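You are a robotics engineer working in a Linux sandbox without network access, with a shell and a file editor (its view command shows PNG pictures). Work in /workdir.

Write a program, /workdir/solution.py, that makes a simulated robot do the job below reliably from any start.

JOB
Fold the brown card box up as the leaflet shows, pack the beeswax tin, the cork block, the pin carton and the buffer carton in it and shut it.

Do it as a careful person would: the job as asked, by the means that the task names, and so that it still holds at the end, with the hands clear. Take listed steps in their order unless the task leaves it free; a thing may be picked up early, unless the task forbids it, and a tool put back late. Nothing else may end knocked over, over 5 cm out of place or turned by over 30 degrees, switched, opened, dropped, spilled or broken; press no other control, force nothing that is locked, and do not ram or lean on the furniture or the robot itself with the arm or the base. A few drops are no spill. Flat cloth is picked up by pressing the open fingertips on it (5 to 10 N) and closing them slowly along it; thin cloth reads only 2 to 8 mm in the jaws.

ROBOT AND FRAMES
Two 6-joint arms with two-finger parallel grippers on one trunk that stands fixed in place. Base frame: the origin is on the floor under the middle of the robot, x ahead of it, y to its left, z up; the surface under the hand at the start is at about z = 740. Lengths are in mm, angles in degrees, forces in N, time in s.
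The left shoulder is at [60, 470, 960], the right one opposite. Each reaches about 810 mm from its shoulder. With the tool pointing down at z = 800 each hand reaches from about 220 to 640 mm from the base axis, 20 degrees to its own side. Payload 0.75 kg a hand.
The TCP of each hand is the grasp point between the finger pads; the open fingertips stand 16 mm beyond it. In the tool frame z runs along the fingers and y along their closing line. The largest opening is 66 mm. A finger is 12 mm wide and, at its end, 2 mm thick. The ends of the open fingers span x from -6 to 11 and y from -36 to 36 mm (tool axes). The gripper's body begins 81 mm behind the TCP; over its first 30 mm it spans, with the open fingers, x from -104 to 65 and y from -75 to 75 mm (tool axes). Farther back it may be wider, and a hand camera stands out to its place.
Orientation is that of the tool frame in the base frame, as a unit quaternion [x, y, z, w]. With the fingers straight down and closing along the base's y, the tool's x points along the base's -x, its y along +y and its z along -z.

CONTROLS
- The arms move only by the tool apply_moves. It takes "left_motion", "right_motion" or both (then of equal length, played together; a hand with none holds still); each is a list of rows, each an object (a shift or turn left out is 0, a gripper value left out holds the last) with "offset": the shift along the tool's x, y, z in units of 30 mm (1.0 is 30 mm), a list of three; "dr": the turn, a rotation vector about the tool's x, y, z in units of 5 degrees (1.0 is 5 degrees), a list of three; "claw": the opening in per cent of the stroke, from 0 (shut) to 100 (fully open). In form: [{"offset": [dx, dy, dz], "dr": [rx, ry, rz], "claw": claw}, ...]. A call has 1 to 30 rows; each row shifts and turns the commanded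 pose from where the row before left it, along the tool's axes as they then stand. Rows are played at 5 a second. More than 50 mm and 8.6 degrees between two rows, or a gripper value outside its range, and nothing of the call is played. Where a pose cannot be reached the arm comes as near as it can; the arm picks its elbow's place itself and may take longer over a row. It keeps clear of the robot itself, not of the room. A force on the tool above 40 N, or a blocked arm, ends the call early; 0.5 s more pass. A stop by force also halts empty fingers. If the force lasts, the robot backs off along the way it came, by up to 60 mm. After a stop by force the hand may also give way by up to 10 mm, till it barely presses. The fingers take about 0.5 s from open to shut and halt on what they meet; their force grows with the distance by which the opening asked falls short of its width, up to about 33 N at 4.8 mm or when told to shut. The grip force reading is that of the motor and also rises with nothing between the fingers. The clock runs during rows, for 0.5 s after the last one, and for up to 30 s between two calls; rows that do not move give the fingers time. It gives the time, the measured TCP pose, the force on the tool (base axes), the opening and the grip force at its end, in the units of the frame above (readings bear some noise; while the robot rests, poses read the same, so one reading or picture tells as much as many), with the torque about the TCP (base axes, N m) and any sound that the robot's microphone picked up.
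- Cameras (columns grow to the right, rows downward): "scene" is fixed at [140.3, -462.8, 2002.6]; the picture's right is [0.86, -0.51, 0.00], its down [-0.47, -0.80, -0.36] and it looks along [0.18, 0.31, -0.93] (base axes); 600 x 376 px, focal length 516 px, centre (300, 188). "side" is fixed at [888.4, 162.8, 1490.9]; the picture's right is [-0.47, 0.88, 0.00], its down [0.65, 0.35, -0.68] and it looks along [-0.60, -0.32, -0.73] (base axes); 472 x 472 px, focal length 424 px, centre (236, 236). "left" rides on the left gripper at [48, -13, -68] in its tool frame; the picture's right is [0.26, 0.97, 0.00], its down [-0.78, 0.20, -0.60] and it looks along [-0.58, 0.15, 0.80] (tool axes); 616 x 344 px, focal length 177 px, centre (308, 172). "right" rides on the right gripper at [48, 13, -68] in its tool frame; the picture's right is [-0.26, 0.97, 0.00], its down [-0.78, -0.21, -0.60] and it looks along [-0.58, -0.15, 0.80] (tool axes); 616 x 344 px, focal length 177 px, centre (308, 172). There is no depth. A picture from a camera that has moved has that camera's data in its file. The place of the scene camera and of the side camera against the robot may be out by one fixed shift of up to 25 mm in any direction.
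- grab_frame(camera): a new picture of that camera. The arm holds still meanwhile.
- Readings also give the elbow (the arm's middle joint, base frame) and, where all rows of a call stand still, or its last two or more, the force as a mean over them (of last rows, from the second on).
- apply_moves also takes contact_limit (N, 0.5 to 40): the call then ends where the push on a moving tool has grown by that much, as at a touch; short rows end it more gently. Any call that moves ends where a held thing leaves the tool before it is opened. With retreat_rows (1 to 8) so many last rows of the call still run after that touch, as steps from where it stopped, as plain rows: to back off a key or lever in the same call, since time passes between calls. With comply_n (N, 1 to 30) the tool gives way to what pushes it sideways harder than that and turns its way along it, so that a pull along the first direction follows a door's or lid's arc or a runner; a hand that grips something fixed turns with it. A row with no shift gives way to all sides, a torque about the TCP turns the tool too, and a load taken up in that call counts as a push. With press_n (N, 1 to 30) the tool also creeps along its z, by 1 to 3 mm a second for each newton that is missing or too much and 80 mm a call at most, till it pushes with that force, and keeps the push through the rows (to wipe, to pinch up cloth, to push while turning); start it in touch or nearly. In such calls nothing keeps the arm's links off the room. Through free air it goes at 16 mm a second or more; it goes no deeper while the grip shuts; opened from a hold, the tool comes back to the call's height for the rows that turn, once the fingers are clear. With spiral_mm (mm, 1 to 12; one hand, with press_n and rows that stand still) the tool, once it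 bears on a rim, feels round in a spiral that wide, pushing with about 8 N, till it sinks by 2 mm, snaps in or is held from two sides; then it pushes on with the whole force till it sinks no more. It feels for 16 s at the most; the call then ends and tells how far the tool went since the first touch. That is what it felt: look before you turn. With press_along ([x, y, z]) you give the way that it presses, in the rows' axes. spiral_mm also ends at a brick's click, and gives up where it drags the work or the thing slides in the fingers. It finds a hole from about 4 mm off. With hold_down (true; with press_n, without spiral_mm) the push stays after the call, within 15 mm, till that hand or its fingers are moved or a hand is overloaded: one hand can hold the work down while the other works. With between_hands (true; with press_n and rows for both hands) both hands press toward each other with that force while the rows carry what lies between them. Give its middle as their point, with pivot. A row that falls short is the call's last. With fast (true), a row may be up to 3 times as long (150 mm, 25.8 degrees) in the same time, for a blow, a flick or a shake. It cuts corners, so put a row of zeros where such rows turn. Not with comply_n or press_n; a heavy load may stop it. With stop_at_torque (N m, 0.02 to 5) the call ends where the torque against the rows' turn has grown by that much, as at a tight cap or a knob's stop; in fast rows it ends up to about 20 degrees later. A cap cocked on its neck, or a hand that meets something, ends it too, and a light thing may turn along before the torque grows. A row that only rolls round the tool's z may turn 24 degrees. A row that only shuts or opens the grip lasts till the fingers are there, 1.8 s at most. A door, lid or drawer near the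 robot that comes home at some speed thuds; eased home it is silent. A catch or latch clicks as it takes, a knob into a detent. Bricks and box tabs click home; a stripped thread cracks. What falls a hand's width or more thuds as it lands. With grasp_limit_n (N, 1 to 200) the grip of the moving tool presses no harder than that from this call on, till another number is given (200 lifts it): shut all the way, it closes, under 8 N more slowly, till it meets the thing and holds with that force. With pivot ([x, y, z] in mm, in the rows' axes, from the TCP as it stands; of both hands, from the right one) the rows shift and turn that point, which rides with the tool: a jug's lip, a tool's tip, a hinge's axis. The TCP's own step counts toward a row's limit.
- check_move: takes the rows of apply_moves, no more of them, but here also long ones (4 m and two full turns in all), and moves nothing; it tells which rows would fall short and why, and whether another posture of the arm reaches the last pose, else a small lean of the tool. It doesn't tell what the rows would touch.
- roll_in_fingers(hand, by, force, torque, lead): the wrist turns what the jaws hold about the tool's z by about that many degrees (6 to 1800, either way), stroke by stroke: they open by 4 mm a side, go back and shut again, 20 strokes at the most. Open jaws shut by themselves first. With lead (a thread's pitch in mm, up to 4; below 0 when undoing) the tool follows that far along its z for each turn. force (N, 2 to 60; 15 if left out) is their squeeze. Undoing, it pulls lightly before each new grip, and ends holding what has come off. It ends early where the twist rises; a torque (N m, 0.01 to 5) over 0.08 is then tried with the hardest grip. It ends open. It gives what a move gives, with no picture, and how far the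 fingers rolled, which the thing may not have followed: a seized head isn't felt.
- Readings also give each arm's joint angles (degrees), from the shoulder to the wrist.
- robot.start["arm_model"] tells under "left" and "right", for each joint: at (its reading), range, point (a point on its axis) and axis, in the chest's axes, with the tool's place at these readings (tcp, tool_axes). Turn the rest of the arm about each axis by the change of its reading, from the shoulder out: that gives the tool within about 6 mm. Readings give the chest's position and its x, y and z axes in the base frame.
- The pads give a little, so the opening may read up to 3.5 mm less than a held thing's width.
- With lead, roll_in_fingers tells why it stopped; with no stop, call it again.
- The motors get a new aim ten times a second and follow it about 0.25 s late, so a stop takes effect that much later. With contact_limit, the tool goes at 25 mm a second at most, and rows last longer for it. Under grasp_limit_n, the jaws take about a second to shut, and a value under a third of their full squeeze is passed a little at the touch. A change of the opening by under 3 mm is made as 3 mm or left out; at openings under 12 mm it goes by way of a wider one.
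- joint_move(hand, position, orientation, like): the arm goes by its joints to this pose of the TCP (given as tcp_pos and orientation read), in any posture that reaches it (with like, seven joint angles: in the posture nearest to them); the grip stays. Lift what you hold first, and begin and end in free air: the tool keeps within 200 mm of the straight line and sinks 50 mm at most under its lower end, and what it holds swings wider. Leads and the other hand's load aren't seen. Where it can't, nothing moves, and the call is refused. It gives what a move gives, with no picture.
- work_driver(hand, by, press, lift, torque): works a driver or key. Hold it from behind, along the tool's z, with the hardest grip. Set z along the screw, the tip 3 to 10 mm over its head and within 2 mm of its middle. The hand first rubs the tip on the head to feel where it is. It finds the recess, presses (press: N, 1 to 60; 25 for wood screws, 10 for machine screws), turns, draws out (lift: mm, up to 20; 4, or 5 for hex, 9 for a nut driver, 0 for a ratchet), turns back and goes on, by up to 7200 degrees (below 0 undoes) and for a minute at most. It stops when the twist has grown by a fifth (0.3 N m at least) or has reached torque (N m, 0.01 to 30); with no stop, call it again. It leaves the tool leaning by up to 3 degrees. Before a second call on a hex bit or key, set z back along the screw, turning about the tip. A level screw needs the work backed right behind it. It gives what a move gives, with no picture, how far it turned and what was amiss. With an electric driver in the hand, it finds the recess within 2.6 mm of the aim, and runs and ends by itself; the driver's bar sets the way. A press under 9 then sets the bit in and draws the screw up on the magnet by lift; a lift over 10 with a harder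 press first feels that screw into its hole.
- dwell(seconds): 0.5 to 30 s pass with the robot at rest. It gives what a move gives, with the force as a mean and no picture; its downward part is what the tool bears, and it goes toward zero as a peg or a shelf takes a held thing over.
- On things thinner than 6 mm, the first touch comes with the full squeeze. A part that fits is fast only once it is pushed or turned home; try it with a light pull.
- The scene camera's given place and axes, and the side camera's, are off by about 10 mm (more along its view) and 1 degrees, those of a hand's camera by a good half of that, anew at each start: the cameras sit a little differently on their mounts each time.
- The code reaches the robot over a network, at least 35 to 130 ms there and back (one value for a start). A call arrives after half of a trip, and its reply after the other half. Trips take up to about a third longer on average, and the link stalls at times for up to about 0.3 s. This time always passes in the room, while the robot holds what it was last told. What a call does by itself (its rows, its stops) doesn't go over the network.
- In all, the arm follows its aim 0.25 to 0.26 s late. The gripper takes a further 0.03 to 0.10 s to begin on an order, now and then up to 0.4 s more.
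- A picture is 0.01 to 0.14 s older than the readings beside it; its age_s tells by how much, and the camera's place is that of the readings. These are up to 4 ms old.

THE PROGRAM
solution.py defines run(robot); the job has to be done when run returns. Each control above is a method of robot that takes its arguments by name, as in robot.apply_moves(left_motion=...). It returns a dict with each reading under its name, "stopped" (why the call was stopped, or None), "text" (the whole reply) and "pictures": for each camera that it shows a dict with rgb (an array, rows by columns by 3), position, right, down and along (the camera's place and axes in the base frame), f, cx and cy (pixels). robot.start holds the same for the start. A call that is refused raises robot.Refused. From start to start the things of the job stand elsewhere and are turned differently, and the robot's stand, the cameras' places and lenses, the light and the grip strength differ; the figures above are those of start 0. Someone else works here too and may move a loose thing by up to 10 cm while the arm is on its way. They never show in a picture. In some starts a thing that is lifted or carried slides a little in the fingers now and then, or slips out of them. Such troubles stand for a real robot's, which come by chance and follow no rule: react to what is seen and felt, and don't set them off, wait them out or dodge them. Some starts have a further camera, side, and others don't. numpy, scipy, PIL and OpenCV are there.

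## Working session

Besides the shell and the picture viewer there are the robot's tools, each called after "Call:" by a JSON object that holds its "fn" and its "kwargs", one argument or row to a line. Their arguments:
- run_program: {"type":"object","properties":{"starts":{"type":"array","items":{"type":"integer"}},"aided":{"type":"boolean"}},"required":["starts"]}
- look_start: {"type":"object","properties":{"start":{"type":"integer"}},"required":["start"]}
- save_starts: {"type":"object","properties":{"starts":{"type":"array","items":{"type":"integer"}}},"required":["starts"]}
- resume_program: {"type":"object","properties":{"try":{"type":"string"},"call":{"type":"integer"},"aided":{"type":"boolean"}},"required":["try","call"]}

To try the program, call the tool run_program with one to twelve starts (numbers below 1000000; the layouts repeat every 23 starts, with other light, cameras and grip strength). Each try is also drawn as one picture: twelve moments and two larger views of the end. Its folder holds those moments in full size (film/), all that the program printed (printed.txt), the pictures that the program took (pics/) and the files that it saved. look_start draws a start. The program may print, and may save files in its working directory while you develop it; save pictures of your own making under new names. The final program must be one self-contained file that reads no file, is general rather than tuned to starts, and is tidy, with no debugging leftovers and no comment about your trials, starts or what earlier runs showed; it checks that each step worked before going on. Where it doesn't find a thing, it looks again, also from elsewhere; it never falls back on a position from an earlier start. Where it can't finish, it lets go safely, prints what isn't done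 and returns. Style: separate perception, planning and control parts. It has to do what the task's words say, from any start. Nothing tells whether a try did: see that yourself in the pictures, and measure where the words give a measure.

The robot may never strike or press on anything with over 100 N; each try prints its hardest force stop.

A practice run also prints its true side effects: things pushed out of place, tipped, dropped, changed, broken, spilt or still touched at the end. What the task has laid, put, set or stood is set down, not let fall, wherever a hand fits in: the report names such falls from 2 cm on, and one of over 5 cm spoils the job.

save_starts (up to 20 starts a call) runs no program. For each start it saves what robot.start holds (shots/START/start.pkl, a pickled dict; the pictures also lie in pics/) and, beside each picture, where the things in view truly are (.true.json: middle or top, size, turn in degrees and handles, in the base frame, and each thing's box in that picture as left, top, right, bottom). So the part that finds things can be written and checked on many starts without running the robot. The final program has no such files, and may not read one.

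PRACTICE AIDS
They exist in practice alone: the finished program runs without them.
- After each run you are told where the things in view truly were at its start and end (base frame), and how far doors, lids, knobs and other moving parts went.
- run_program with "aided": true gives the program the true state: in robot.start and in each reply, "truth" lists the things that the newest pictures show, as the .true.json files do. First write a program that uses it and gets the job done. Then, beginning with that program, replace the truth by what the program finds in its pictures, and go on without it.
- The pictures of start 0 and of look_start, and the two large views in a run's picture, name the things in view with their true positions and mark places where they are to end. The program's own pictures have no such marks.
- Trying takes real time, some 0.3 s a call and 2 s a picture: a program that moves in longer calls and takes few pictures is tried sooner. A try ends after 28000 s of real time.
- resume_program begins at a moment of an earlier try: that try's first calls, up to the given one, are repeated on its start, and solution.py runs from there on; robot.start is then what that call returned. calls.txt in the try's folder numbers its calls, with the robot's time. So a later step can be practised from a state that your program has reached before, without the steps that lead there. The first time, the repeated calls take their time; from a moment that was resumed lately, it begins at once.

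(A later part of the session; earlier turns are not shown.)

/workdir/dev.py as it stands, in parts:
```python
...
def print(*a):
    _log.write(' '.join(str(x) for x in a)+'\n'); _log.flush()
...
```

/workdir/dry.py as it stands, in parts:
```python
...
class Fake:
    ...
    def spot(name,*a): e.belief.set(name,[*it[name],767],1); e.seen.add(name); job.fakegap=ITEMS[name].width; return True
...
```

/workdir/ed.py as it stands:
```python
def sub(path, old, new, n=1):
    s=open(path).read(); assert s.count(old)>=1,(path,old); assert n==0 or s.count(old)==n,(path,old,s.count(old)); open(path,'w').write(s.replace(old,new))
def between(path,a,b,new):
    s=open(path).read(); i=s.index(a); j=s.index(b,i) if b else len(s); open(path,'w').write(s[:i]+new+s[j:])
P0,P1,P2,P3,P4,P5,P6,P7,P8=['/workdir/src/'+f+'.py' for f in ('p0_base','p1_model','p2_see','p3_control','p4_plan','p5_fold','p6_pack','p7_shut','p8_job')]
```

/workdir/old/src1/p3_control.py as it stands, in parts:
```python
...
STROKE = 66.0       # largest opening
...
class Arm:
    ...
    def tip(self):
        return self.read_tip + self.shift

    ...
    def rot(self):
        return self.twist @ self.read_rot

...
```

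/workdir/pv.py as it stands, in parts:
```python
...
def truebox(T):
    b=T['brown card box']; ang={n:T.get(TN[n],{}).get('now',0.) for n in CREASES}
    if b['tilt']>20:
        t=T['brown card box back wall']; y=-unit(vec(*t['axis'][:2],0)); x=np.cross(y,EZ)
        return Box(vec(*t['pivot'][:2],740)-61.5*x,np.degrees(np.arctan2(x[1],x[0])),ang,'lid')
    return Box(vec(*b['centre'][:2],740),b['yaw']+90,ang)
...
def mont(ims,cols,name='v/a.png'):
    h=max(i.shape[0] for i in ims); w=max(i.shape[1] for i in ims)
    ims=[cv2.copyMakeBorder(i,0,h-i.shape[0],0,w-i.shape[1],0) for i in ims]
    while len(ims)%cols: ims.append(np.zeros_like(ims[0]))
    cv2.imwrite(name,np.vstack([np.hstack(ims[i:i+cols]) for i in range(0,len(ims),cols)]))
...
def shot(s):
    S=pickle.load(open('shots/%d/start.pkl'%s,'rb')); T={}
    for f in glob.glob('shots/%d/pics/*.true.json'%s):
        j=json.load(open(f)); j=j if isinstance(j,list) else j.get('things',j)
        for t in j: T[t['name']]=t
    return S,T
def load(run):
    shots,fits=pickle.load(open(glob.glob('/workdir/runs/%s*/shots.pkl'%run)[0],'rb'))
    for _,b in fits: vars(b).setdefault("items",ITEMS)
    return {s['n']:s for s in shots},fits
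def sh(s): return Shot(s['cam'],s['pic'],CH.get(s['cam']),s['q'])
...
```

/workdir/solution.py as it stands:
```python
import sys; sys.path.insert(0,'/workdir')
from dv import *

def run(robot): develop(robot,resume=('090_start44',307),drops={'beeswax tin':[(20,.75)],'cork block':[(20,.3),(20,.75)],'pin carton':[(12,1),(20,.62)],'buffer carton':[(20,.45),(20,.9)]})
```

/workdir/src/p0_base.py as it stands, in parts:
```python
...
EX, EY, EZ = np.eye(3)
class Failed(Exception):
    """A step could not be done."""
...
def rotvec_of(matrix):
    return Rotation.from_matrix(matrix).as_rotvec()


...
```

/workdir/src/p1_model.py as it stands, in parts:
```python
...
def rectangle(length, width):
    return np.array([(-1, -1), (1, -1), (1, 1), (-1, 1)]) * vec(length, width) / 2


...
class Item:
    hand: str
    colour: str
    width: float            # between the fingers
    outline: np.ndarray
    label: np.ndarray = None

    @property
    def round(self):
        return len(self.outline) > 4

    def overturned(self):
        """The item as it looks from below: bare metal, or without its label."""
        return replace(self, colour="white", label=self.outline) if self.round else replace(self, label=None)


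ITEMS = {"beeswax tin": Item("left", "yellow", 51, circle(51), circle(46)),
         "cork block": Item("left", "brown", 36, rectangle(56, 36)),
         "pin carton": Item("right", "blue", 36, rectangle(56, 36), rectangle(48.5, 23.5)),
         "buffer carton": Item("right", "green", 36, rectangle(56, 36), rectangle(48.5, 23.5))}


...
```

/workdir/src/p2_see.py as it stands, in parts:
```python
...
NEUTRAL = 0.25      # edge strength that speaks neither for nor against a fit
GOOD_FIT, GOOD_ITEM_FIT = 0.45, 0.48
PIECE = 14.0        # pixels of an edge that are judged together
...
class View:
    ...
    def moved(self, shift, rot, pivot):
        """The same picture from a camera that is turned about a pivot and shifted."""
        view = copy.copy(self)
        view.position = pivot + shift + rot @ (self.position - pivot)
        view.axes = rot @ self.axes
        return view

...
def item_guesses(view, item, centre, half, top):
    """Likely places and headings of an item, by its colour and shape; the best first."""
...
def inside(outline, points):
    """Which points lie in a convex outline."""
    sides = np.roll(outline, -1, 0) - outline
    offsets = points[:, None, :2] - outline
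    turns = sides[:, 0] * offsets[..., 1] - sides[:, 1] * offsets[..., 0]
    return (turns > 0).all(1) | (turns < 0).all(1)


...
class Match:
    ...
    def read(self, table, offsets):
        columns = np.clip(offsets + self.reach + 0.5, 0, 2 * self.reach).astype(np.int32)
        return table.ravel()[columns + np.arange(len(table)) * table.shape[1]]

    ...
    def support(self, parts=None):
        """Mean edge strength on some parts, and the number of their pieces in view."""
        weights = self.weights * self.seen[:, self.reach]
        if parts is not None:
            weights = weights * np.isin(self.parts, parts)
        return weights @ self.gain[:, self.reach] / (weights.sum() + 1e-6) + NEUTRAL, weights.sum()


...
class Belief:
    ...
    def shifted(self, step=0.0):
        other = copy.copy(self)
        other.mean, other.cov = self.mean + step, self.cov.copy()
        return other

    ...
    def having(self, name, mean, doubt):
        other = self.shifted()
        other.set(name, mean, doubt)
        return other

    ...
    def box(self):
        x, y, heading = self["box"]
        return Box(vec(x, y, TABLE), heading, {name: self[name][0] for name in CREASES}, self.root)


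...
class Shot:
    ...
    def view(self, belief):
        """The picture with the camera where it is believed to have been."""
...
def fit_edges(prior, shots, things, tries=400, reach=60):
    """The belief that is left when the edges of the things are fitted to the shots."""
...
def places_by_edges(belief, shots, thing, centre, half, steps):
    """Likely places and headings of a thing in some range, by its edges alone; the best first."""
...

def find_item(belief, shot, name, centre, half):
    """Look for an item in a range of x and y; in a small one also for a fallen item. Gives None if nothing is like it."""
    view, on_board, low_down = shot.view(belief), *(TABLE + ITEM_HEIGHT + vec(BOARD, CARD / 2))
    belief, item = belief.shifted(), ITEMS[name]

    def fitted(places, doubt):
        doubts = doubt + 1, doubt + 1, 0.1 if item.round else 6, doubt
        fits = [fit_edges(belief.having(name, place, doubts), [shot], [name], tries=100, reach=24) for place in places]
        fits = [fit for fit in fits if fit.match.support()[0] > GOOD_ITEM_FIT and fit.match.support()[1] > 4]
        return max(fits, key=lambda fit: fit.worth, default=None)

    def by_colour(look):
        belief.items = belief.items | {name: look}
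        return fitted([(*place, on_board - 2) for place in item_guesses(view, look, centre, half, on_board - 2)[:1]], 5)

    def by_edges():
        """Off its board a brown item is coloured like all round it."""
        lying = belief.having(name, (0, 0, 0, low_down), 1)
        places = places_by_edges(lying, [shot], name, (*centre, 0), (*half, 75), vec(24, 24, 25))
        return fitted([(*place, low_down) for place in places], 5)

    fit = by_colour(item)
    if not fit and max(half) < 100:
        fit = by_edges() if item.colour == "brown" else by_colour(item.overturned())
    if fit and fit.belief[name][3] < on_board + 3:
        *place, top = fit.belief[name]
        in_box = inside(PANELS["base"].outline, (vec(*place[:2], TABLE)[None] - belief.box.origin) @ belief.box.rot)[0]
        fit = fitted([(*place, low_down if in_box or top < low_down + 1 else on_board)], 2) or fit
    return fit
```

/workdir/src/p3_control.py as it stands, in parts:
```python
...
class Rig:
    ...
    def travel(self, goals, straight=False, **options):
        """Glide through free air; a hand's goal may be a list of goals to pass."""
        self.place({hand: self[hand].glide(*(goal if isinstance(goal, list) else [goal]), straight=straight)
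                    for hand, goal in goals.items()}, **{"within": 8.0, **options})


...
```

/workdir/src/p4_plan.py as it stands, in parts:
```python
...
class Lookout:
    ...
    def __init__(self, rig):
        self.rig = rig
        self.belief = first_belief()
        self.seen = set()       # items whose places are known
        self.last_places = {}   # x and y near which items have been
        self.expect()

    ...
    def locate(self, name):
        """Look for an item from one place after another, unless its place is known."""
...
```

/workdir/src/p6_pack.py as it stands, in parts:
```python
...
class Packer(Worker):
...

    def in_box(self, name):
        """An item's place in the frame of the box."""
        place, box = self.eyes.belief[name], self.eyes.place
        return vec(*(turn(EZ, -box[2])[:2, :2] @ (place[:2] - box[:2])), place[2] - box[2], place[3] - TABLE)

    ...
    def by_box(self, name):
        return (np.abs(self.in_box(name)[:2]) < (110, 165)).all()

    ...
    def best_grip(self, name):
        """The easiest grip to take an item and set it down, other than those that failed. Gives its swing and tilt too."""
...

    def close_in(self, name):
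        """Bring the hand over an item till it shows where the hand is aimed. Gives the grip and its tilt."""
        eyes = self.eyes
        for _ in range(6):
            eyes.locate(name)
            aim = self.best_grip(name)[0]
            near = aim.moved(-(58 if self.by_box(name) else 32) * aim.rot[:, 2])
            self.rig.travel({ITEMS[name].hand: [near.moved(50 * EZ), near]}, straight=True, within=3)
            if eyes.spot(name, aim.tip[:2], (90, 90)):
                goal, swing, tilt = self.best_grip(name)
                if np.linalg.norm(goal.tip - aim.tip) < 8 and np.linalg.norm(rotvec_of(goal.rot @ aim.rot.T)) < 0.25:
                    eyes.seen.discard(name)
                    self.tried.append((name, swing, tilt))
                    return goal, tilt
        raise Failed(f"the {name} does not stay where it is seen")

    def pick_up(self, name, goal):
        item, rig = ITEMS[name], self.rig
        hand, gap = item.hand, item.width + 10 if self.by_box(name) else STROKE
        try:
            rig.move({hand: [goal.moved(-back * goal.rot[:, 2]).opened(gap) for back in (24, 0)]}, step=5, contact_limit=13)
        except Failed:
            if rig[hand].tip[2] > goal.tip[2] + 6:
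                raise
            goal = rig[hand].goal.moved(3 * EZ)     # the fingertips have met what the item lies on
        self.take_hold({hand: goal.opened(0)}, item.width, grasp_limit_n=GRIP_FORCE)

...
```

```bash
cd /workdir && cat t18.py && cat pv.py && ls runs/093*/ | head && ls runs/093*/pics | wc -l && grep -n "spot\|locate" runs/093*/log.txt | sed -n 55,75p | cut -c1-200
```

```text
from t17 import *
for name in ITEMS: test(name)
test('beeswax tin',180,(360,364,366,376,378))
b=ITEMS['buffer carton']
for L,W in ((48.5,23),(48,23.5)):
  for k in ('buffer carton','pin carton'):
    ITEMS[k].label=rectangle(L,W); print(L,W,end=' '); test(k)
"""offline perception helpers"""
import sys,glob,pickle,time
sys.path.insert(0,'/workdir/src')
from p2_see import *
np.set_printoptions(precision=1,suppress=True,linewidth=200)
TN={n:'brown card box '+n.replace(' wing',' lid wing').replace('flap','lid flap') for n in CREASES}
def truebox(T):
    b=T['brown card box']; ang={n:T.get(TN[n],{}).get('now',0.) for n in CREASES}
    if b['tilt']>20:
        t=T['brown card box back wall']; y=-unit(vec(*t['axis'][:2],0)); x=np.cross(y,EZ)
        return Box(vec(*t['pivot'][:2],740)-61.5*x,np.degrees(np.arctan2(x[1],x[0])),ang,'lid')
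    return Box(vec(*b['centre'][:2],740),b['yaw']+90,ang)
def tippose(p):
    h=p['cam']; R=Rotation.from_quat(p['reading'][h+'_orientation']).as_matrix(); return np.array(p['reading'][h+'_tcp_pos'])+16*R[:,2],R
def draw(match,txt='',sc=1):
    ims=[]
    for view,edges in match.scenes:
        im=cv2.resize(view.rgb[...,::-1],None,fx=sc,fy=sc,interpolation=cv2.INTER_CUBIC)
        px=view.project(edges.points); ch=((px>-2)&(px<view.size+2)).all(1)&(view.local(edges.points)[:,2]>25); ch[0]=True
        _,_,_,st,seen=profiles(view,edges,4); e=edges.take(ch)
        for p,a,s,ok,c in zip(e.points,e.along,st[:,3:5].max(1),seen[:,4],e.kinds):
            if ok: cv2.line(im,*[tuple(int(x) for x in (view.project(p+k*a*.25)+.5)*sc*16-8) for k in(1,-1)],[(255,0,0),(0,130,0),(255,255,0)][c] if s>0.4 else (0,0,255) if c<2 else (255,0,255),1,cv2.LINE_AA,4)
        cv2.putText(im,txt,(3,14),0,0.45,(0,0,0),3); cv2.putText(im,txt,(3,14),0,0.45,(255,255,255),1); ims.append(im)
    return ims
_m=pickle.load(open('/workdir/shots/0/start.pkl','rb'))
CH={h:Chain(_m['arm_model'][h],np.array(_m['chest position'])) for h in HANDS}
def mkshot(p):
    h=p['cam']
    if h not in HANDS: return Shot(h,p['pic'])
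    tip,R=tippose(p); return Shot(h,p['pic'],CH[h],CH[h].inverse(tip,R,np.radians(np.array(p['reading'][h+'_joint angles'])[JOINTS]))[0])
def mont(ims,cols,name='v/a.png'):
    h=max(i.shape[0] for i in ims); w=max(i.shape[1] for i in ims)
    ims=[cv2.copyMakeBorder(i,0,h-i.shape[0],0,w-i.shape[1],0) for i in ims]
    while len(ims)%cols: ims.append(np.zeros_like(ims[0]))
    cv2.imwrite(name,np.vstack([np.hstack(ims[i:i+cols]) for i in range(0,len(ims),cols)]))
import json
def shot(s):
    S=pickle.load(open('shots/%d/start.pkl'%s,'rb')); T={}
    for f in glob.glob('shots/%d/pics/*.true.json'%s):
        j=json.load(open(f)); j=j if isinstance(j,list) else j.get('things',j)
        for t in j: T[t['name']]=t
    return S,T
def load(run):
    shots,fits=pickle.load(open(glob.glob('/workdir/runs/%s*/shots.pkl'%run)[0],'rb'))
    for _,b in fits: vars(b).setdefault("items",ITEMS)
    return {s['n']:s for s in shots},fits
def sh(s): return Shot(s['cam'],s['pic'],CH.get(s['cam']),s['q'])
def matchof(b,shots,things,reach=4): return Match([s.scene(b,things) for s in shots],reach)
calls.txt
film
film.png
log.txt
pics
printed.txt
shots.pkl
snap.pkl
solution.py
text.txt
324
152:#429 spot:210 pic left |  
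155:#431 spot:210 pic left |  
156:#432 locate:228 L(-43.4,184.7,170.9) e(-0.8,0.2,0.9) P(0,-1,2)  |  
157:#433 spot:210 pic left |  
160:#435 spot:210 pic left |  
161:#436 locate:228 L(-43.1,183.8,170.4) e(-0.4,-0.0,0.4) P(-1,0,2)  |  
162:#437 spot:210 pic left |  
165:#439 spot:210 pic left |  
166:#440 locate:228 L(-44.5,184.1,169.5) e(-1.5,0.1,-0.5) P(0,0,3)  |  
167:#441 spot:210 pic left |  
170:#443 spot:210 pic left |  
171:#444 locate:228 L(-42.7,183.5,170.1) e(0.4,-0.3,0.1) P(-1,0,2)  |  
172:#445 spot:210 pic left |  
175:#447 spot:210 pic left |  
178:#449 spot:210 pic left |  
188:#457 locate:228 L(-41.8,178.0,170.0) e(-0.7,-0.5,-0.0) P(-2,5,-0)  |  
189:#458 spot:210 pic left |  
192:#460 spot:210 pic left |  
195:#462 spot:210 pic left |  
196:#463 locate:228 L(-41.3,178.0,171.7) e(-0.3,0.1,1.7) P(0,1,3)  |  
197:#464 spot:210 pic left |  
```

```bash
cd /workdir && cat dv.py && cat src/p7_shut.py && sed -n 1,110p src/p5_fold.py
```

```text
"""development harness: logs every call"""
import sys,pickle,os,inspect,glob,traceback,time
sys.path.insert(0,'/workdir/src')
from p8_job import *
np.set_printoptions(precision=1,suppress=True,linewidth=200)
SHORT={'left side':'LS','right side':'RS','left front ear':'LFE','right front ear':'RFE','left back ear':'LBE','right back ear':'RBE','front wall':'FW','wall top':'WT','inner wall':'IW','back wall':'BW','lid':'LID','flap':'FLAP','left wing':'LW','right wing':'RW'}
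TN={n:'brown card box '+n.replace(' wing',' lid wing').replace('flap','lid flap') for n in CREASES}
_log=open('log.txt','w')
def log(*a):
    _log.write(' '.join(str(x) for x in a)+'\n'); _log.flush()
def f(v,n=0): return '('+','.join('%.*f'%(n,x) for x in v).replace('-0,','0,')+')'
def trueplace(T):
    b=T.get('brown card box')
    if not b: return None
    if b['tilt']>20 and TN['back wall'] in T:
        t=T[TN['back wall']]; y=-unit(vec(*t['axis'][:2],0)); x=np.cross(y,EZ); return vec(*(vec(*t['pivot'][:2])-61.5*x[:2]),np.degrees(np.arctan2(x[1],x[0])))
    return vec(*b['centre'][:2],wrap(b['yaw']+90,180))
DROPS={}
class Spy:
    def __init__(s,robot,n0=0):
        s.r=robot; s.start=dict(robot.start); s.Refused=robot.Refused; s.n=n0; s.T={}; s.job=None; s.old={}; s.npic=0
        if 'arm_model' not in s.start: s.start['arm_model']=pickle.load(open('/workdir/shots/0/start.pkl','rb'))['arm_model']
        s.upd(s.start)
    def upd(s,r): s.T.update({t['name']:t for t in r.get('truth',[])})
    def state(s):
        new={}; b=s.T.get('brown card box')
        if b: new['box']='%.0f,%.0f,%.0f'%tuple(trueplace(s.T))+('/t%g'%b['tilt'] if b['tilt'] else '')
        for k,v in SHORT.items():
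            if TN[k] in s.T: new[v]=round(s.T[TN[k]]['now'])
        for k in ITEMS:
            if k in s.T: t=s.T[k]; new[k.split()[0]]='%g,%g,%g/y%g'%(*t['centre'],t['yaw'])+('/t%g'%t['tilt'] if t['tilt'] else '')
        ch={k:v for k,v in new.items() if (abs(s.old.get(k,0)-v)>1 if isinstance(v,int) else s.old.get(k)!=v)}
        s.old.update(ch); return ' '.join('%s=%s'%kv for kv in ch.items())
    def __getattr__(s,name):
        fn=getattr(s.r,name)
        def call(**kw):
            fr=[x for x in inspect.stack(0) if re.search('p[4-8]_',x.filename)]; tag='%s:%d'%(fr[0].function[:9],fr[0].lineno) if fr else ''
            drop=None
            if name=='apply_moves' and fr and fr[0].function=='carry':
                item=fr[0].frame.f_locals['name']; opt=fr[0].frame.f_locals['options']
                if DROPS.get(item) and opt.get('step')==DROPS[item][0][0]: drop=DROPS[item].pop(0)[1]
            try:
                if drop is None: r=fn(**kw)
                else:
                    k=[k for k in kw if k.endswith('motion')][0]; rows=kw[k][:max(1,int(len(kw[k])*drop))]
                    r=fn(**{k:rows}); r=fn(**{k:[{'claw':100}]*3}); r=dict(fn(**{k:[{'claw':0}]})); s.n+=2
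                    r['stopped']='the held thing left the tool'; r['text']+='\nstopped in row %d'%len(rows); log('  PRINT DROP',item,drop)
            except s.Refused as e: log('REFUSED',tag,str(e)[:150]); raise
            s.n+=1; s.upd(r); o='#%d %s'%(s.n,tag)
            open('text.txt','a').write('#%d %s\n'%(s.n,r['text']))
            if name=='grab_frame': o+=' pic '+kw['camera']
            else:
                pl=s.job.eyes.place; B=turn(EZ,-pl[2]); c=vec(pl[0],pl[1],740)
                for h in HANDS:
                    if h+'_motion' in kw or kw.get('hand')==h:
                        a=copy.copy(s.job.rig[h]); a.read(r)
                        o+=' %s%s e%s P%s%s'%(h[0].upper(),f(B@(a.tip-c),1),f(B@(a.tip-a.goal.tip),1),f(B@a.push),'' if a.gap>64.5 or a.gap<.5 else ' w%.1f'%a.gap)
                o+=' '+' '.join(l for l in r['text'].split('\n') if l and not l.startswith(('left_','right_','left joints','right joints','time','chest','stops so','stopped')))[:200]
            log(o,'|',s.state(),(r['stopped'] or '')[:160])
            return r
        return call
def develop(robot,resume=None,upto=None,extra=None,drops={}):
    """resume=(run folder prefix, call number)"""
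    DROPS.update(drops); spy=Spy(robot,resume[1] if resume else 0); job=Job(spy); spy.job=job; snaps={}; first=0; fits=[]
    if resume:
        first,arms,eyes,rest,T=pickle.loads(pickle.load(open(glob.glob('/workdir/runs/%s*/snap.pkl'%resume[0])[0],'rb'))[resume[1]])
        job.rig.arms=arms; vars(job.eyes).update(eyes); vars(job.eyes.belief).setdefault('items',ITEMS); job.packer.stowed=rest.pop('stowed',{}); vars(job).update(rest); spy.T={**T,**spy.T}; job.rig.take(robot.start)
    accept=Lookout.accept; shot=Rig.shot; shots=[]
    def shot2(self,camera):
        x=shot(self,camera); g=x.given; shots.append(dict(n=spy.n,cam=camera,q=x.q,T=dict(spy.T),pic=dict(rgb=g.rgb,position=g.position,right=g.axes[:,0],down=g.axes[:,1],along=g.axes[:,2],f=g.f,cx=g.centre[0]+.5,cy=g.centre[1]+.5))); return x
    def accept2(self,fit):
        accept(self,fit); b=self.belief; tp=trueplace(spy.T)
        log('  '+{'glance':'gl','survey':'FIT'}.get(sys._getframe(1).f_code.co_name,'fit')+' %.0f %.2f %.0f'%(fit.worth,*fit.match.support()),b.root,f(b['box']),'' if tp is None else 'off'+f(b['box']-tp,1),' '.join('%s=%.0f(%+.0f)'%(v,b[k][0],b[k][0]-spy.T.get(TN[k],{}).get('now',0)) for k,v in SHORT.items() if (abs(b[k][0])>4 or abs(spy.T.get(TN[k],{}).get('now',0))>4) and not (b.latched and k in LATCHED) and not set(ITEMS)&set(fit.match.parts)),
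            ' '.join('%s %.2f/%.0f %s'%(k.split()[0],*fit.match.support([k]),f(b[k]-np.r_[spy.T[k]['centre'][:2],b[k][2]-wrap(b[k][2]-spy.T[k]['yaw'],180),spy.T[k]['centre'][2]+9],1)) for k in ITEMS if k in fit.match.parts and k in spy.T))
        fits.append((spy.n,b.shifted()))
    import p8_job; p8_job.print=lambda *a:log('  PRINT',*[str(x)[:150] for x in a])
    Lookout.accept=accept2; Rig.shot=shot2; t0=time.time()
    try:
        for i,step in enumerate(job.steps()):
            if i<first: continue
            snaps[spy.n]=pickle.dumps((i,job.rig.arms,{k:v for k,v in vars(job.eyes).items() if k!='rig'},{k:v for k,v in vars(job).items() if k not in('rig','eyes') and not isinstance(v,Worker)}|{'stowed':job.packer.stowed},spy.T))
            log('==',i,step.name,'@',spy.n,'t=%.0f real=%.0f'%(job.rig.reading['time'],time.time()-t0),f(job.site) if i==1 else '')
            if upto is not None and i>=upto: break
            try: job.attempt(step)
            except Failed as e:
                if not drops: raise
                log('== FAILED',e)
        else: log('== DONE @',spy.n)
        if extra: extra(job)
    except Failed as e: log('== FAILED',e)
    except Exception: log('== CRASH',traceback.format_exc())
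    finally: pickle.dump(snaps,open('snap.pkl','wb')); pickle.dump((shots,fits),open('shots.pkl','wb'))
from p6_pack import *

# ----------------------------------------------------------------------------
# Planning: shutting. The lid's slope runs from 0, open and flat, to 180, shut.
# ----------------------------------------------------------------------------

LID_HINGE = BACK_HINGE + WALL * EZ
AJAR = 153      # the slope at which the flap's edge can pass over the front wall
TUCKS = [(AJAR, -42), (151, -38), (155, -39), (149, -35)]       # slopes, and x that the flap is pushed to


class Shutter(Worker):

    def on_corner(self, slope, out=0):
        """Shut fingers that lean on the crease between the lid and its flap."""
        s, start = SIGN[LEADING], self.angle("back wall")
        corner = BACK_HINGE + s * 48 * EY + WALL * ray(min(slope, 90)) + (LID + 1) * ray(slope)
        rot = turn(EX, -s * 10) @ tool(table(slope, [(50, 30), (65, 36), (80, 48), (100, 54)]), 0, EY)
        out += table(slope, [(40, 16), (70, 0)])        # while the flap's edge leads
        newtons = table(slope, [(start, 0), (start + 12, 1), (78, 4), (120, 4), (150, 2.5)])
        force = newtons * ray(table(slope, [(55, -150), (78, -116), (115, -98), (160, -95)]))
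        return self.goal(corner + rot @ vec(-11.3, 0, 20) + out * EX, rot, 0, force)

    def on_lid(self, slope, down=0, back=0):
        """Shut fingers on the middle of the lid, well out of the other hand's way."""
        s = SIGN[HELPING]
        return self.goal(LID_HINGE + s * 12 * EY + 58 * ray(slope) + 2.5 * ray(slope - 90),
                         turn(EX, -s * 42) @ tool(-20, 0, EY), 0, (-back, 0, -down))

    def before_flap(self, x, z=55, newtons=0):
        """Shut fingers just over the front wall, as a guide for the flap."""
        s = SIGN[LEADING]
        rot = turn(EX, -s * 16) @ tool(14, 0, EY)
        return self.goal(vec(x, s * 6, z) + 5.5 * rot[:, 0], rot, 0, (newtons, 0, 0.4 * newtons))

    def swing_lid(self):
        """Hold the box by a side and draw the lid over it, till the flap hangs before the front wall."""
        rig, s, start = self.rig, SIGN[HELPING], self.angle("back wall")
        side = self.goal((5, s * SIDE_Y, 27), tool(37, 0, EY))
        self.approach({HELPING: side.opened(26).moved(self.along(-24, 0, 80)), LEADING: self.on_corner(start, 12).moved(self.along(-10, 0, 65))})
        self.pinch({HELPING: side}, 26, self.along(-13, 0, 42))
        rig[HELPING].trail = []
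        rig.place({LEADING: self.on_corner(start, 12)}, within=6)
        rig.move({LEADING: [self.on_corner(slope) for slope in sweep(start, 116, 5)]}, step=12)
        self.let_go([HELPING], 24, self.along(-28, 0, 36))
        rig.move({HELPING: rig[HELPING].goal.moved(self.along(-22, s * 120, 14))})
        rig.move({LEADING: [self.on_corner(slope) for slope in sweep(116, AJAR - 4, 6)]}, step=8)

    def take_over(self):
        """Hold the lid ajar by its middle, so that the hand at its edge comes free."""
        rig, s = self.rig, SIGN[HELPING]
        rig.travel({HELPING: self.on_lid(AJAR).moved(self.along(0, s * 130, 50))})
        self.eyes.glance({"back wall": 90, "lid": AJAR - 90}, drift=(7, 4, 3))
        for height in (32, 18, 9, 3):
            rig.place({HELPING: self.on_lid(AJAR).moved(height * EZ)}, within=10)
        rig.move({HELPING: self.on_lid(AJAR, 1.5)})
        hook = rig[LEADING].goal.pushing(0)
        rig.move({LEADING: [hook.moved(20 * EZ), hook.moved(self.along(-50, 0, 32))]}, step=6)
        rig.place({LEADING: self.before_flap(-88, 100)}, within=10)

    def flap_edge(self):
        """The x and z of the flap's free edge."""
        rot, shift = panel_frames({name: self.angle(name) for name in CREASES})["flap"]
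        return (rot @ (PANELS["flap"].hinge + FLAP * EX) + shift)[[0, 2]]

    def tuck_flap(self, slope, depth):
        """Bend the flap in over the front wall and lower the lid a little. Tells whether the flap is inside."""
        rig = self.rig
        rig.place({LEADING: [self.before_flap(-88, 70), self.before_flap(-82)]})
        for course in (((-68, 1, slope, 2), (-56, 3, slope, 3), (depth, 5, slope, 3.5)),
                       ((depth, 5, 161, 4), (depth - 4, 4, 165, 4.5), (-56, 2, 168, 4.5))):
            rig.move({LEADING: [self.before_flap(x, newtons=push) for x, push, _, _ in course],
                      HELPING: [self.on_lid(t, down, 0.6 * push) for _, push, t, down in course]}, step=3, rest=2)
        rig.move({LEADING: self.before_flap(-82, 62), HELPING: self.on_lid(168, 3)}, step=6)
        outcomes = (88, 80, 95), (86, 76, 85), (89, 79, 60)      # inside, on and outside the wall
        self.eyes.glance(*(dict(zip(("back wall", "lid", "flap"), angles)) for angles in outcomes), drift=(5, 3, 2))
        x, z = self.flap_edge()
        return x > -60 and z < 44

    def press_home(self):
        """Press harder and harder till the lid is level."""
        arm = self.rig[HELPING]
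        for newtons in (2, 3.5, 5, 6.5, 8, 10, 12, 15):
            self.rig.move({HELPING: self.on_lid(180, newtons)}, step=3, rest=1)
            if arm.tip[2] < arm.goal.tip[2] + 1:
                break
        self.rig.wait(SETTING_TIME)

    def shut(self):
        rig = self.rig
        self.eyes.expect({"back wall": 88, "lid": 93, "flap": 87}, {"back wall": 90, "lid": 75, "flap": 62},
                         {"back wall": 54, "lid": 47, "flap": 58}, drift=(8, 6, 4))
        self.swing_lid()
        self.take_over()
        for (slope, depth), (then, _) in itertools.pairwise(TUCKS + TUCKS[:1]):
            if self.tuck_flap(slope, depth):
                self.press_home()
                break
            rig.move({LEADING: self.before_flap(-90, 62), HELPING: [self.on_lid(then - 5), self.on_lid(then, 1.5)]}, step=4)
        rig.move({LEADING: self.before_flap(-88, 62).moved(self.along(0, SIGN[LEADING] * 130, 20))})
        rig.move({HELPING: [self.on_lid(180).moved(self.along(0, SIGN[HELPING] * y, z)) for y, z in ((0, 35), (125, 75))]})
from p4_plan import *

# ----------------------------------------------------------------------------
# Planning: moves that the steps share
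# ----------------------------------------------------------------------------

SETTING_TIME = 30       # that a fold is held, so that the card takes a set
LEADING, HELPING = "right", "left"


def table(x, points):
    """The values of a table of rows (x, values...) at x."""
    xs, *columns = zip(*points)
    values = [np.interp(x, xs, column) for column in columns]
    return values if len(values) > 1 else values[0]


class Worker:
    """Moves in the frame of the box."""

    def __init__(self, rig, eyes):
        self.rig, self.eyes, self.angle = rig, eyes, eyes.angle

    def goal(self, *args, **options):
        return goal_at(self.eyes.place, *args, **options)

    def along(self, *vector):
        return turn(EZ, self.eyes.place[2]) @ np.ravel(vector)

    def lift(self, *hands, height=90):
        """Stop pushing and go straight up."""
        goals = {hand: self.rig[hand].goal.pushing(0) for hand in hands}
        self.rig.move({h: [g, g.moved(max(TABLE + height - g.tip[2], 0) * EZ)] for h, g in goals.items()})

    def approach(self, goals):
        """Take hands to places above the box, and look at it once more from there."""
        self.rig.travel(goals)
        self.eyes.glance()

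    def hold_down(self, hand, x, y, newtons, meanwhile, lean=0, splay=22, height=CARD):
        """Press the box on the table with shut fingertips, while the other hand gets ready."""
        def spot(z):
            return self.goal((x, SIGN[hand] * y, height + z), tool(lean, -splay * SIGN[hand], EY))
        self.approach({hand: spot(85), OTHER[hand]: meanwhile})
        self.rig.place({hand: spot(8)}, within=4)
        self.rig.move({hand: [spot(0), spot(0).pushing(-newtons * EZ)]}, step=4)

    def pinch(self, goals, gap, above):
        """Come down on upright card from a place above it and shut the fingers on it."""
        self.rig.place({hand: goal.opened(gap).moved(above) for hand, goal in goals.items()})
        self.rig.move({hand: goal.opened(gap) for hand, goal in goals.items()}, step=15)
        self.take_hold(goals)

    def take_hold(self, paths, width=CARD, **options):
        self.rig.move(paths, rest=3, **options)
        if not all(max(width - 5, 0.8) < self.rig[hand].gap < width + 2.5 for hand in paths):
            raise Failed("the fingers have not got their hold")
        for hand in paths:
            self.rig[hand].trail = [self.rig[hand].goal]

    def let_go(self, hands, gap, away):
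        for hand in hands:
            self.rig[hand].trail = []
        goals = {hand: self.rig[hand].goal.pushing(0).opened(gap) for hand in hands}
        self.rig.move({hand: [goal, goal, goal, goal.moved(away)] for hand, goal in goals.items()})

    def get_clear(self):
        """After trouble: take what is held back the way it came, let go, and draw the hands out."""
        rig = self.rig
        trails = {hand: [goal.pushing(0) for goal in reversed(rig[hand].trail)] for hand in HANDS
                  if rig[hand].trail and rig[hand].gap > 0.8}
        with suppress(Failed):
            if trails:
                rig.move(trails, swing=4)
        for hand in sorted(HANDS, key=lambda h: -rig[h].tip[2]):
            arm = rig[hand]
            gap = min(arm.gap + 14, STROKE) if arm.gap > 0.8 else 0
            with suppress(Failed):
                self.let_go([hand], gap, -np.clip(TABLE + 140 - arm.tip[2], 0, 55) * arm.rot[:, 2])
            with suppress(Failed):
                self.lift(hand, height=150)


# ----------------------------------------------------------------------------
# Planning: folding
# ----------------------------------------------------------------------------

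FRONT_HINGE, BACK_HINGE = PANELS["front wall"].hinge, PANELS["back wall"].hinge
SIDE_Y = PANELS["left side"].hinge[1]
WALL, LID, FLAP = 43.2, 112.8, 35.0     # lengths from crease to crease or edge


def on_inner_wall(angles, radius, off):
    """A point off the outer face of the inner wall, and the way into that face."""
    rot, shift = panel_frames(dict(zip(("front wall", "wall top", "inner wall"), angles)))["inner wall"]
    return rot @ vec(PANELS["inner wall"].hinge[0] - radius, SIGN[LEADING] * 40, -off) + shift, rot @ EZ


class Folder(Worker):

    def slide(self, way, newtons):
        """Press on the flat blank with shut fingers and slide it through some places."""
        self.eyes.expect({"box": way[-1]}, {}, drift=(7, 7, 3))
        x, y = np.clip(355 - self.eyes.place[0], -20, 80), 88 if self.angle("left side") < 10 else 66

        def spot(hand, place):
            return goal_at(place, (x, SIGN[hand] * y, CARD), tool(0, -18 * SIGN[hand], EY))

        def path(hand):
            spots = [spot(hand, place) for place in (self.eyes.place, *way)]
```

```bash
cd /workdir && python3 - <<'E'
from pv import *
S,F=load('093')
ks=[k for k in sorted(S) if 495<k<520 and S[k]['cam']=='left']
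print(ks)
mont([S[k]['pic']['rgb'][...,::-1] for k in ks[:4]]+[S[k]['pic']['rgb'][...,::-1] for k in (433,435)],2)
E
```

```text
[504, 507, 509, 511, 513, 515, 518]
```

View /workdir/v/a.png

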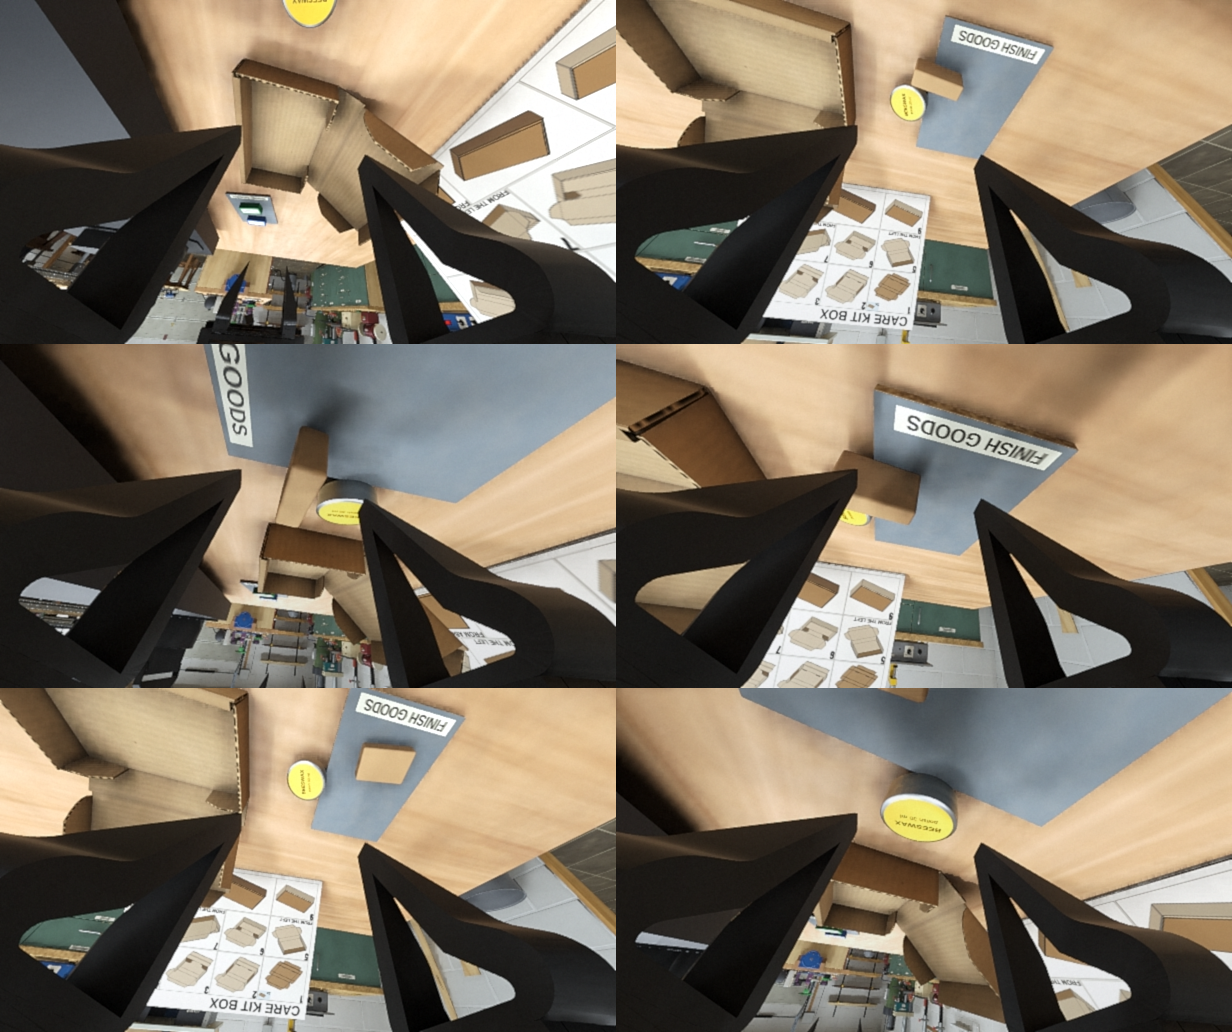

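```bash
cd /workdir && cat t17.py && cat ed.py && grep -n "ITEM_HEIGHT\|ITEMS\[" src/*.py | cut -c1-170
```

```text
from pv import *
import p2_see
p2_see.GOOD_ITEM_FIT=0.2
C=[]
for d in sorted(glob.glob('runs/088_*')+glob.glob('runs/09[02]_*')):
    S,F=load(d[5:]); name=None
    for l in open(d+'/log.txt'):
        m=re.match(r'== \d+ pack the (\w+ \w+)',l)
        if m: name=m[1]
        m=re.match(r'#(\d+) spot',l)
        if m and int(m[1]) in S and name in S[int(m[1])]['T']:
            n=int(m[1]); C.append((d[5:],n,name,[b for k,b in F if k<n][-1],sh(S[n]),S[n]['T']))
def test(name,tilt=0,only=None):
    o=[]
    for r,n,nm,b,s,T in C:
        t=T[nm]
        if nm!=name or abs(t['tilt']-tilt)>20 or (only and n not in only): continue
        f=find_item(b,s,name,vec(*t['centre'][:2])+[10,20],(75,75))
        o.append((f.match.support()[0],f.belief[name][3]-t['centre'][2]-9,np.linalg.norm(f.belief[name][:2]-t['centre'][:2]-b['box'][:2]+truebox(T).origin[:2])) if f else (0,0,0))
    o=np.array(o); print(name,'support',np.sort(o[:,0]*100).round().astype(int),'z %.1f+-%.1f xy %.1f'%(o[:,1].mean(),o[:,1].std(),np.median(o[:,2])))
if __name__=='__main__':
    for name in ITEMS: test(name)
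    tin=ITEMS['beeswax tin']
    for lab,out in ((47.5,49),(47,51),(46.5,51),(48.5,51),(51,51)):
        tin.label,tin.outline=circle(lab),circle(out); print(lab,out,end=' '); test('beeswax tin')
    for lab,out in ((47.5,51),(49,51),(50,51),(51,51)):
        tin.label,tin.outline=circle(lab),circle(out); print(lab,out,end=' '); test('beeswax tin',180,(360,364,366,376,378))
def sub(path, old, new, n=1):
    s=open(path).read(); assert s.count(old)>=1,(path,old); assert n==0 or s.count(old)==n,(path,old,s.count(old)); open(path,'w').write(s.replace(old,new))
def between(path,a,b,new):
    s=open(path).read(); i=s.index(a); j=s.index(b,i) if b else len(s); open(path,'w').write(s[:i]+new+s[j:])
P0,P1,P2,P3,P4,P5,P6,P7,P8=['/workdir/src/'+f+'.py' for f in ('p0_base','p1_model','p2_see','p3_control','p4_plan','p5_fold','p6_pack','p7_shut','p8_job')]
src/p1_model.py:121:ITEM_HEIGHT = 18.0
src/p2_see.py:251:                lines.append((start - ITEM_HEIGHT * EZ, end - ITEM_HEIGHT * EZ, STEP, 1.0, name))
src/p2_see.py:567:    view, on_board, low_down = shot.view(belief), *(TABLE + ITEM_HEIGHT + vec(BOARD, CARD / 2))
src/p2_see.py:568:    belief, item = belief.shifted(), ITEMS[name]
src/p4_plan.py:210:        fit = find_item(self.belief, self.rig.shot(ITEMS[name].hand), name, centre, half)
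src/p4_plan.py:219:        hand, last = ITEMS[name].hand, self.last_places.get(name)
src/p4_plan.py:235:        doubts = 4, 5, 0.1 if ITEMS[name].round else 4, 3 if held else 1.5
src/p4_plan.py:238:        fit = best_fit(priors, [self.rig.shot(ITEMS[name].hand)], ["box", name], tries=200, reach=24)
src/p6_pack.py:44:        outline = ITEMS[name].outline @ turn(EZ, heading)[:2, :2].T + (x, y)
src/p6_pack.py:45:        if top < CARD + ITEM_HEIGHT + 6 and (np.abs(outline - HOLD_MIDDLE) < HOLD + (3, 2.5)).all():
src/p6_pack.py:50:        half = ITEMS[name].outline.max(0)[::-1]
src/p6_pack.py:63:        x, y, top = self.goal((*spot, CARD + ITEM_HEIGHT + height), np.eye(3)).tip
src/p6_pack.py:64:        return vec(x, y, self.eyes.place[2] - 90 * SIGN[ITEMS[name].hand], top)
src/p6_pack.py:68:        item, place, laid = ITEMS[name], self.eyes.belief[name], self.over_floor(name, SLOTS[name], 0)
src/p6_pack.py:92:            self.rig.travel({ITEMS[name].hand: [near.moved(50 * EZ), near]}, straight=True, within=3)
src/p6_pack.py:102:        item, rig = ITEMS[name], self.rig
src/p6_pack.py:113:        arm = self.rig[ITEMS[name].hand]
src/p6_pack.py:121:            if arm.gap < ITEMS[name].width - 6:
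src/p6_pack.py:129:        item, rig, eyes = ITEMS[name], self.rig, self.eyes
src/p6_pack.py:163:        self.lift(ITEMS[name].hand, height=100)
```

```bash
cd /workdir && python3 - <<'E'
from ed import *
sub(P1,"ITEM_HEIGHT = 18.0\n","")
between(P1,"    label: np.ndarray = None\n","ITEMS = {",'''    label: np.ndarray = None
    height: float = 18.0

    @property
    def round(self):
        return len(self.outline) > 4

    def fallen(self):
        """The item as it may look after a fall: its underside, bare metal or without a label, or a long side up."""
        if self.round:
            return [replace(self, colour="white", label=self.outline)]
        outline = rectangle(np.ptp(self.outline[:, 0]), self.height)
        return [replace(self, label=None), Item(self.hand, self.colour, self.height, outline, height=self.width)]


''')
sub(P2,"start - ITEM_HEIGHT * EZ, end - ITEM_HEIGHT * EZ","start - item.height * EZ, end - item.height * EZ")
sub(P2,"GOOD_FIT, GOOD_ITEM_FIT = 0.45, 0.48","GOOD_FIT, GOOD_ITEM_FIT, CLEAR_ITEM_FIT = 0.45, 0.48, 0.57")
between(P2,"def find_item(",None,'''def best_item_fit(fits):
    fits = [fit for fit in fits if fit and fit.match.support()[0] > GOOD_ITEM_FIT and fit.match.support()[1] > 4]
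    return max(fits, key=lambda fit: fit.worth, default=None)


def find_item_as(belief, shot, name, item, centre, half, by_colour):
    """Look for an item that lies one way up, by its colour or by its edges alone."""
    belief, (on_board, low_down) = belief.shifted(), TABLE + item.height + vec(BOARD, CARD / 2)
    belief.items = belief.items | {name: item}

    def fitted(places, top, doubt):
        doubts = doubt + 1, doubt + 1, 0.1 if item.round else 6, doubt
        return best_item_fit(fit_edges(belief.having(name, (*place, top), doubts), [shot], [name], tries=100, reach=24)
                             for place in places)

    if by_colour:
        fit = fitted(item_guesses(shot.view(belief), item, centre, half, on_board - 2)[:1], on_board - 2, 5)
    else:
        lying = belief.having(name, (0, 0, 0, low_down), 1)
        fit = fitted(places_by_edges(lying, [shot], name, (*centre, 0), (*half, 75), vec(24, 24, 25)), low_down, 5)
    if fit and fit.belief[name][3] < on_board + 3:
        *place, top = fit.belief[name]
        in_box = inside(PANELS["base"].outline, (vec(*place[:2], TABLE)[None] - belief.box.origin) @ belief.box.rot)[0]
        fit = fitted([place], low_down if in_box or top < low_down + 1 else on_board, 2) or fit
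    return fit


def find_item(belief, shot, name, centre, half):
    """Look for an item in a range of x and y; in a small one also for a fallen item. Gives None if nothing is like it."""
    item = ITEMS[name]
    fit = find_item_as(belief, shot, name, item, centre, half, by_colour=True)
    if max(half) > 100 or fit and fit.match.support()[0] > CLEAR_ITEM_FIT:
        return fit
    stands_out = item.colour != "brown"     # off its board a brown item is coloured like all round it
    return best_item_fit([fit] + [find_item_as(belief, shot, name, look, centre, half, stands_out) for look in item.fallen()])
''')
E
cat > t19.py <<'E'
from pv import *
import sys
C=[]
for d in sorted(glob.glob('runs/088_*')+glob.glob('runs/09[023]_*')):
    S,F=load(d[5:]); name=None
    for l in open(d+'/log.txt'):
        m=re.match(r'== \d+ pack the (\w+ \w+)',l)
        if m: name=m[1]
        m=re.match(r'#(\d+) spot',l)
        if m and int(m[1]) in S and name in S[int(m[1])]['T']:
            n=int(m[1]); b=[b for k,b in F if k<n][-1]; b.items=ITEMS; C.append((d[5:],n,name,b,sh(S[n]),S[n]['T']))
cnt={}
for r,n,nm,b,s,T in C:
    t=T[nm]; key=(r,nm,round(t['tilt']/10)); cnt[key]=cnt.get(key,0)+1
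    if cnt[key]>7: continue
    t0=time.time(); f=find_item(b,s,nm,vec(*t['centre'][:2])+[10,20],(75,75))
    if not f: print(r[:3],n,nm[:4],'t%d'%t['tilt'],'none'); continue
    it=f.belief.items[nm]; e=f.belief[nm][:2]-t['centre'][:2]-b['box'][:2]+truebox(T).origin[:2]
    if it is not ITEMS[nm] or t['tilt']>5 or np.linalg.norm(e)>4 or f.match.support()[0]<.57:
        print(r[:3],n,nm[:4],'t%d'%t['tilt'],'%.2f'%f.match.support()[0],'usual' if it is ITEMS[nm] else 'h%d'%it.height,e,'z%.0f'%(f.belief[nm][3]-it.height/2-t['centre'][2]),'%.1fs'%(time.time()-t0))
print(len(C))
E
python3 t19.py
```

```text
088 329 bees t0 0.56 usual [-0.5 -1.1] z-0 0.1s
088 387 buff t0 0.51 usual [6.9 5.8] z0 0.2s
088 347 bees t0 0.66 usual [ 6.4 -3.2] z-0 0.1s
088 349 bees t0 0.78 usual [ 5.5 -1.4] z-1 0.1s
088 365 cork t0 0.67 usual [ 4.8 -1.3] z-0 0.1s
088 367 cork t0 0.69 usual [5.6 1.2] z-1 0.1s
088 406 buff t0 0.65 usual [-4.9 -0.4] z0 0.1s
088 319 bees t0 0.57 usual [2.6 0.1] z-0 0.1s
088 390 cork t0 0.69 usual [-4.3  1.4] z0 0.1s
088 413 buff t0 0.64 usual [ 3.9 -3.5] z-1 0.1s
088 395 buff t0 0.77 usual [4.3 1.1] z-0 0.1s
088 327 bees t0 0.57 usual [ 5.9 -1.8] z-0 0.1s
088 329 bees t0 0.76 usual [ 6.4 -1.9] z-1 0.1s
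088 387 buff t0 0.55 usual [ 0.6 -3. ] z-1 0.2s
090 320 bees t0 0.57 usual [ 2.5 -2.2] z-0 0.1s
090 338 cork t0 none
090 342 bees t0 0.63 usual [5.3 1.6] z-0 0.1s
090 344 bees t0 0.78 usual [ 6.1 -1.2] z-0 0.1s
090 360 cork t0 0.68 usual [ 5.1 -0.9] z0 0.1s
090 362 cork t0 0.71 usual [ 6.1 -1.6] z-1 0.1s
092 320 bees t0 0.57 usual [ 2.1 -1.9] z-0 0.1s
092 340 bees t0 0.54 usual [2.1 0.2] z-0 0.1s
092 360 bees t180 0.70 h18 [0.4 0.6] z-2 0.1s
092 362 bees t180 none
092 364 bees t180 0.66 h18 [-0.2  0.2] z-1 0.1s
092 366 bees t180 0.69 h18 [0.5 0.7] z-2 0.1s
092 368 bees t180 0.67 h18 [-0.2 -0.3] z-1 0.1s
092 370 bees t180 none
092 372 bees t180 none
093 340 bees t11 0.52 usual [-0.3 -0.7] z4 0.1s
093 342 bees t11 none
093 344 bees t11 none
093 346 bees t11 0.52 usual [-0.2 -0.9] z4 0.1s
093 348 bees t11 none
093 350 bees t11 0.51 usual [-0.1 -0.7] z4 0.1s
093 352 bees t11 none
093 485 cork t0 0.63 h36 [ 34.2 -65.3] z2 4.2s
093 507 cork t90 0.73 h36 [2.4 1.2] z-7 4.3s
093 509 cork t90 0.71 h36 [-0.2 -2.2] z-1 4.6s
093 511 cork t90 0.54 h18 [-32.9  33.9] z-18 4.6s
093 513 cork t90 0.77 h36 [ 1.4 -3.9] z-1 4.3s
093 515 cork t90 0.51 h18 [-58.8  72.9] z-8 3.9s
093 518 cork t90 0.56 h18 [-31.6  25.6] z-18 4.1s
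093 521 cork t90 0.78 h36 [ 1.5 -3.3] z-1 4.2s
093 563 cork t82 0.49 h36 [ 9.5 -3.2] z-7 4.2s
251
```

```bash
cd /workdir && python3 - <<'E'
from ed import *
between(P2,"def find_item(belief",None,'''def find_item(belief, shot, name, centre, half, handled):
    """Look for an item in a range of x and y; in a small one also off its board. Gives None if nothing is like it."""
    item = ITEMS[name]
    fit = find_item_as(belief, shot, name, item, centre, half, by_colour=True)
    if max(half) > 100 or fit and (not handled or fit.match.support()[0] > CLEAR_ITEM_FIT):
        return fit
    stands_out = item.colour != "brown"     # off its board a brown item is coloured like all round it
    looks = item.fallen() if handled else [] if stands_out else [item]
    return best_item_fit([fit] + [find_item_as(belief, shot, name, look, centre, half, stands_out) for look in looks])
''')
sub(P4,"""        self.last_places = {}   # x and y near which items have been
""","""        self.handled = set()    # items that the fingers have been at
        self.last_places = {}   # x and y near which items have been
""")
sub(P4,"name, centre, half)\n        if fit:","name, centre, half, name in self.handled)\n        if fit:")
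sub(P6,'''    def in_box(self, name):
''','''    def item(self, name):
        """An item, the way up that it was last seen."""
        return self.eyes.belief.items[name]

    def in_box(self, name):
''')
s=open(P6).read()
s=s.replace("ITEMS[name]","self.item(name)").replace("ITEM_HEIGHT","self.item(name).height")
open(P6,'w').write(s)
between(P6,"    def close_in(","    def pick_up(",'''    def close_in(self, name):
        """Bring the hand over an item till it has shown twice in one place. Gives the grip and its tilt."""
        eyes, aim = self.eyes, None
        for _ in range(7):
            from_afar = name not in eyes.seen
            eyes.locate(name)
            goal, swing, tilt = self.best_grip(name)
            steady = aim and np.linalg.norm(goal.tip - aim.tip) < 8 and np.linalg.norm(rotvec_of(goal.rot @ aim.rot.T)) < 0.25
            if from_afar or not steady:
                near = goal.moved(-(58 if self.by_box(name) else 32) * goal.rot[:, 2])
                self.rig.travel({self.item(name).hand: [near.moved(50 * EZ), near]}, straight=True, within=3)
            if steady:
                eyes.seen.discard(name)
                self.tried.append((name, swing, tilt))
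                return goal, tilt
            aim = goal
            eyes.spot(name, aim.tip[:2], (90, 90))
        raise Failed(f"the {name} does not stay where it is seen")

''')
sub(P6,'''        hand, gap = item.hand, item.width + 10 if self.by_box(name) else STROKE
''','''        hand, gap = item.hand, item.width + 10 if self.by_box(name) else STROKE
        self.eyes.handled.add(name)
''')
E
sed -i "s/(75,75))/(75,75),True)/" t19.py; sed -i "s/vars(job.eyes.belief).setdefault('items',ITEMS);/job.eyes.belief.items=ITEMS;/" dv.py
./R "resume=('090_start44',307),drops={'beeswax tin':[(20,.75)],'cork block':[(20,.3)]}"; grep -n "drops" runs/093*/solution.py; awk 'length>130' src/*.py
```

```text
4:def run(robot): develop(robot,resume=('090_start44',307),drops={'beeswax tin':[(20,.75)],'cork block':[(20,.3),(20,.75)],'pin carton':[(12,1),(20,.62)],'buffer carton':[(20,.45),(20,.9)]})
        self.rig.move(both(lambda h: self.rig[h].first_easy([at(h, back[0][0], back, splay=s) for s in sweep(-3, splay, 2)])), swing=4)
        course = [(84, 8, 8, 0), (84, 16, 16, 0), (83, 30, 16, 0), (81, 46, 15, 1), (75, 64, 12, 3), (62, 79, 9, 5), (52, 89, 7, 5)]
        self.approach({HELPING: side.opened(26).moved(self.along(-24, 0, 80)), LEADING: self.on_corner(start, 12).moved(self.along(-10, 0, 65))})
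```

```bash
cd /workdir && ./R "resume=('090_start44',307),drops={'beeswax tin':[(20,.75)],'cork block':[(20,.3),(20,.75)],'pin carton':[(12,1),(20,.62)],'buffer carton':[(20,.45),(20,.9)]}"
```

```text
(no output)
```

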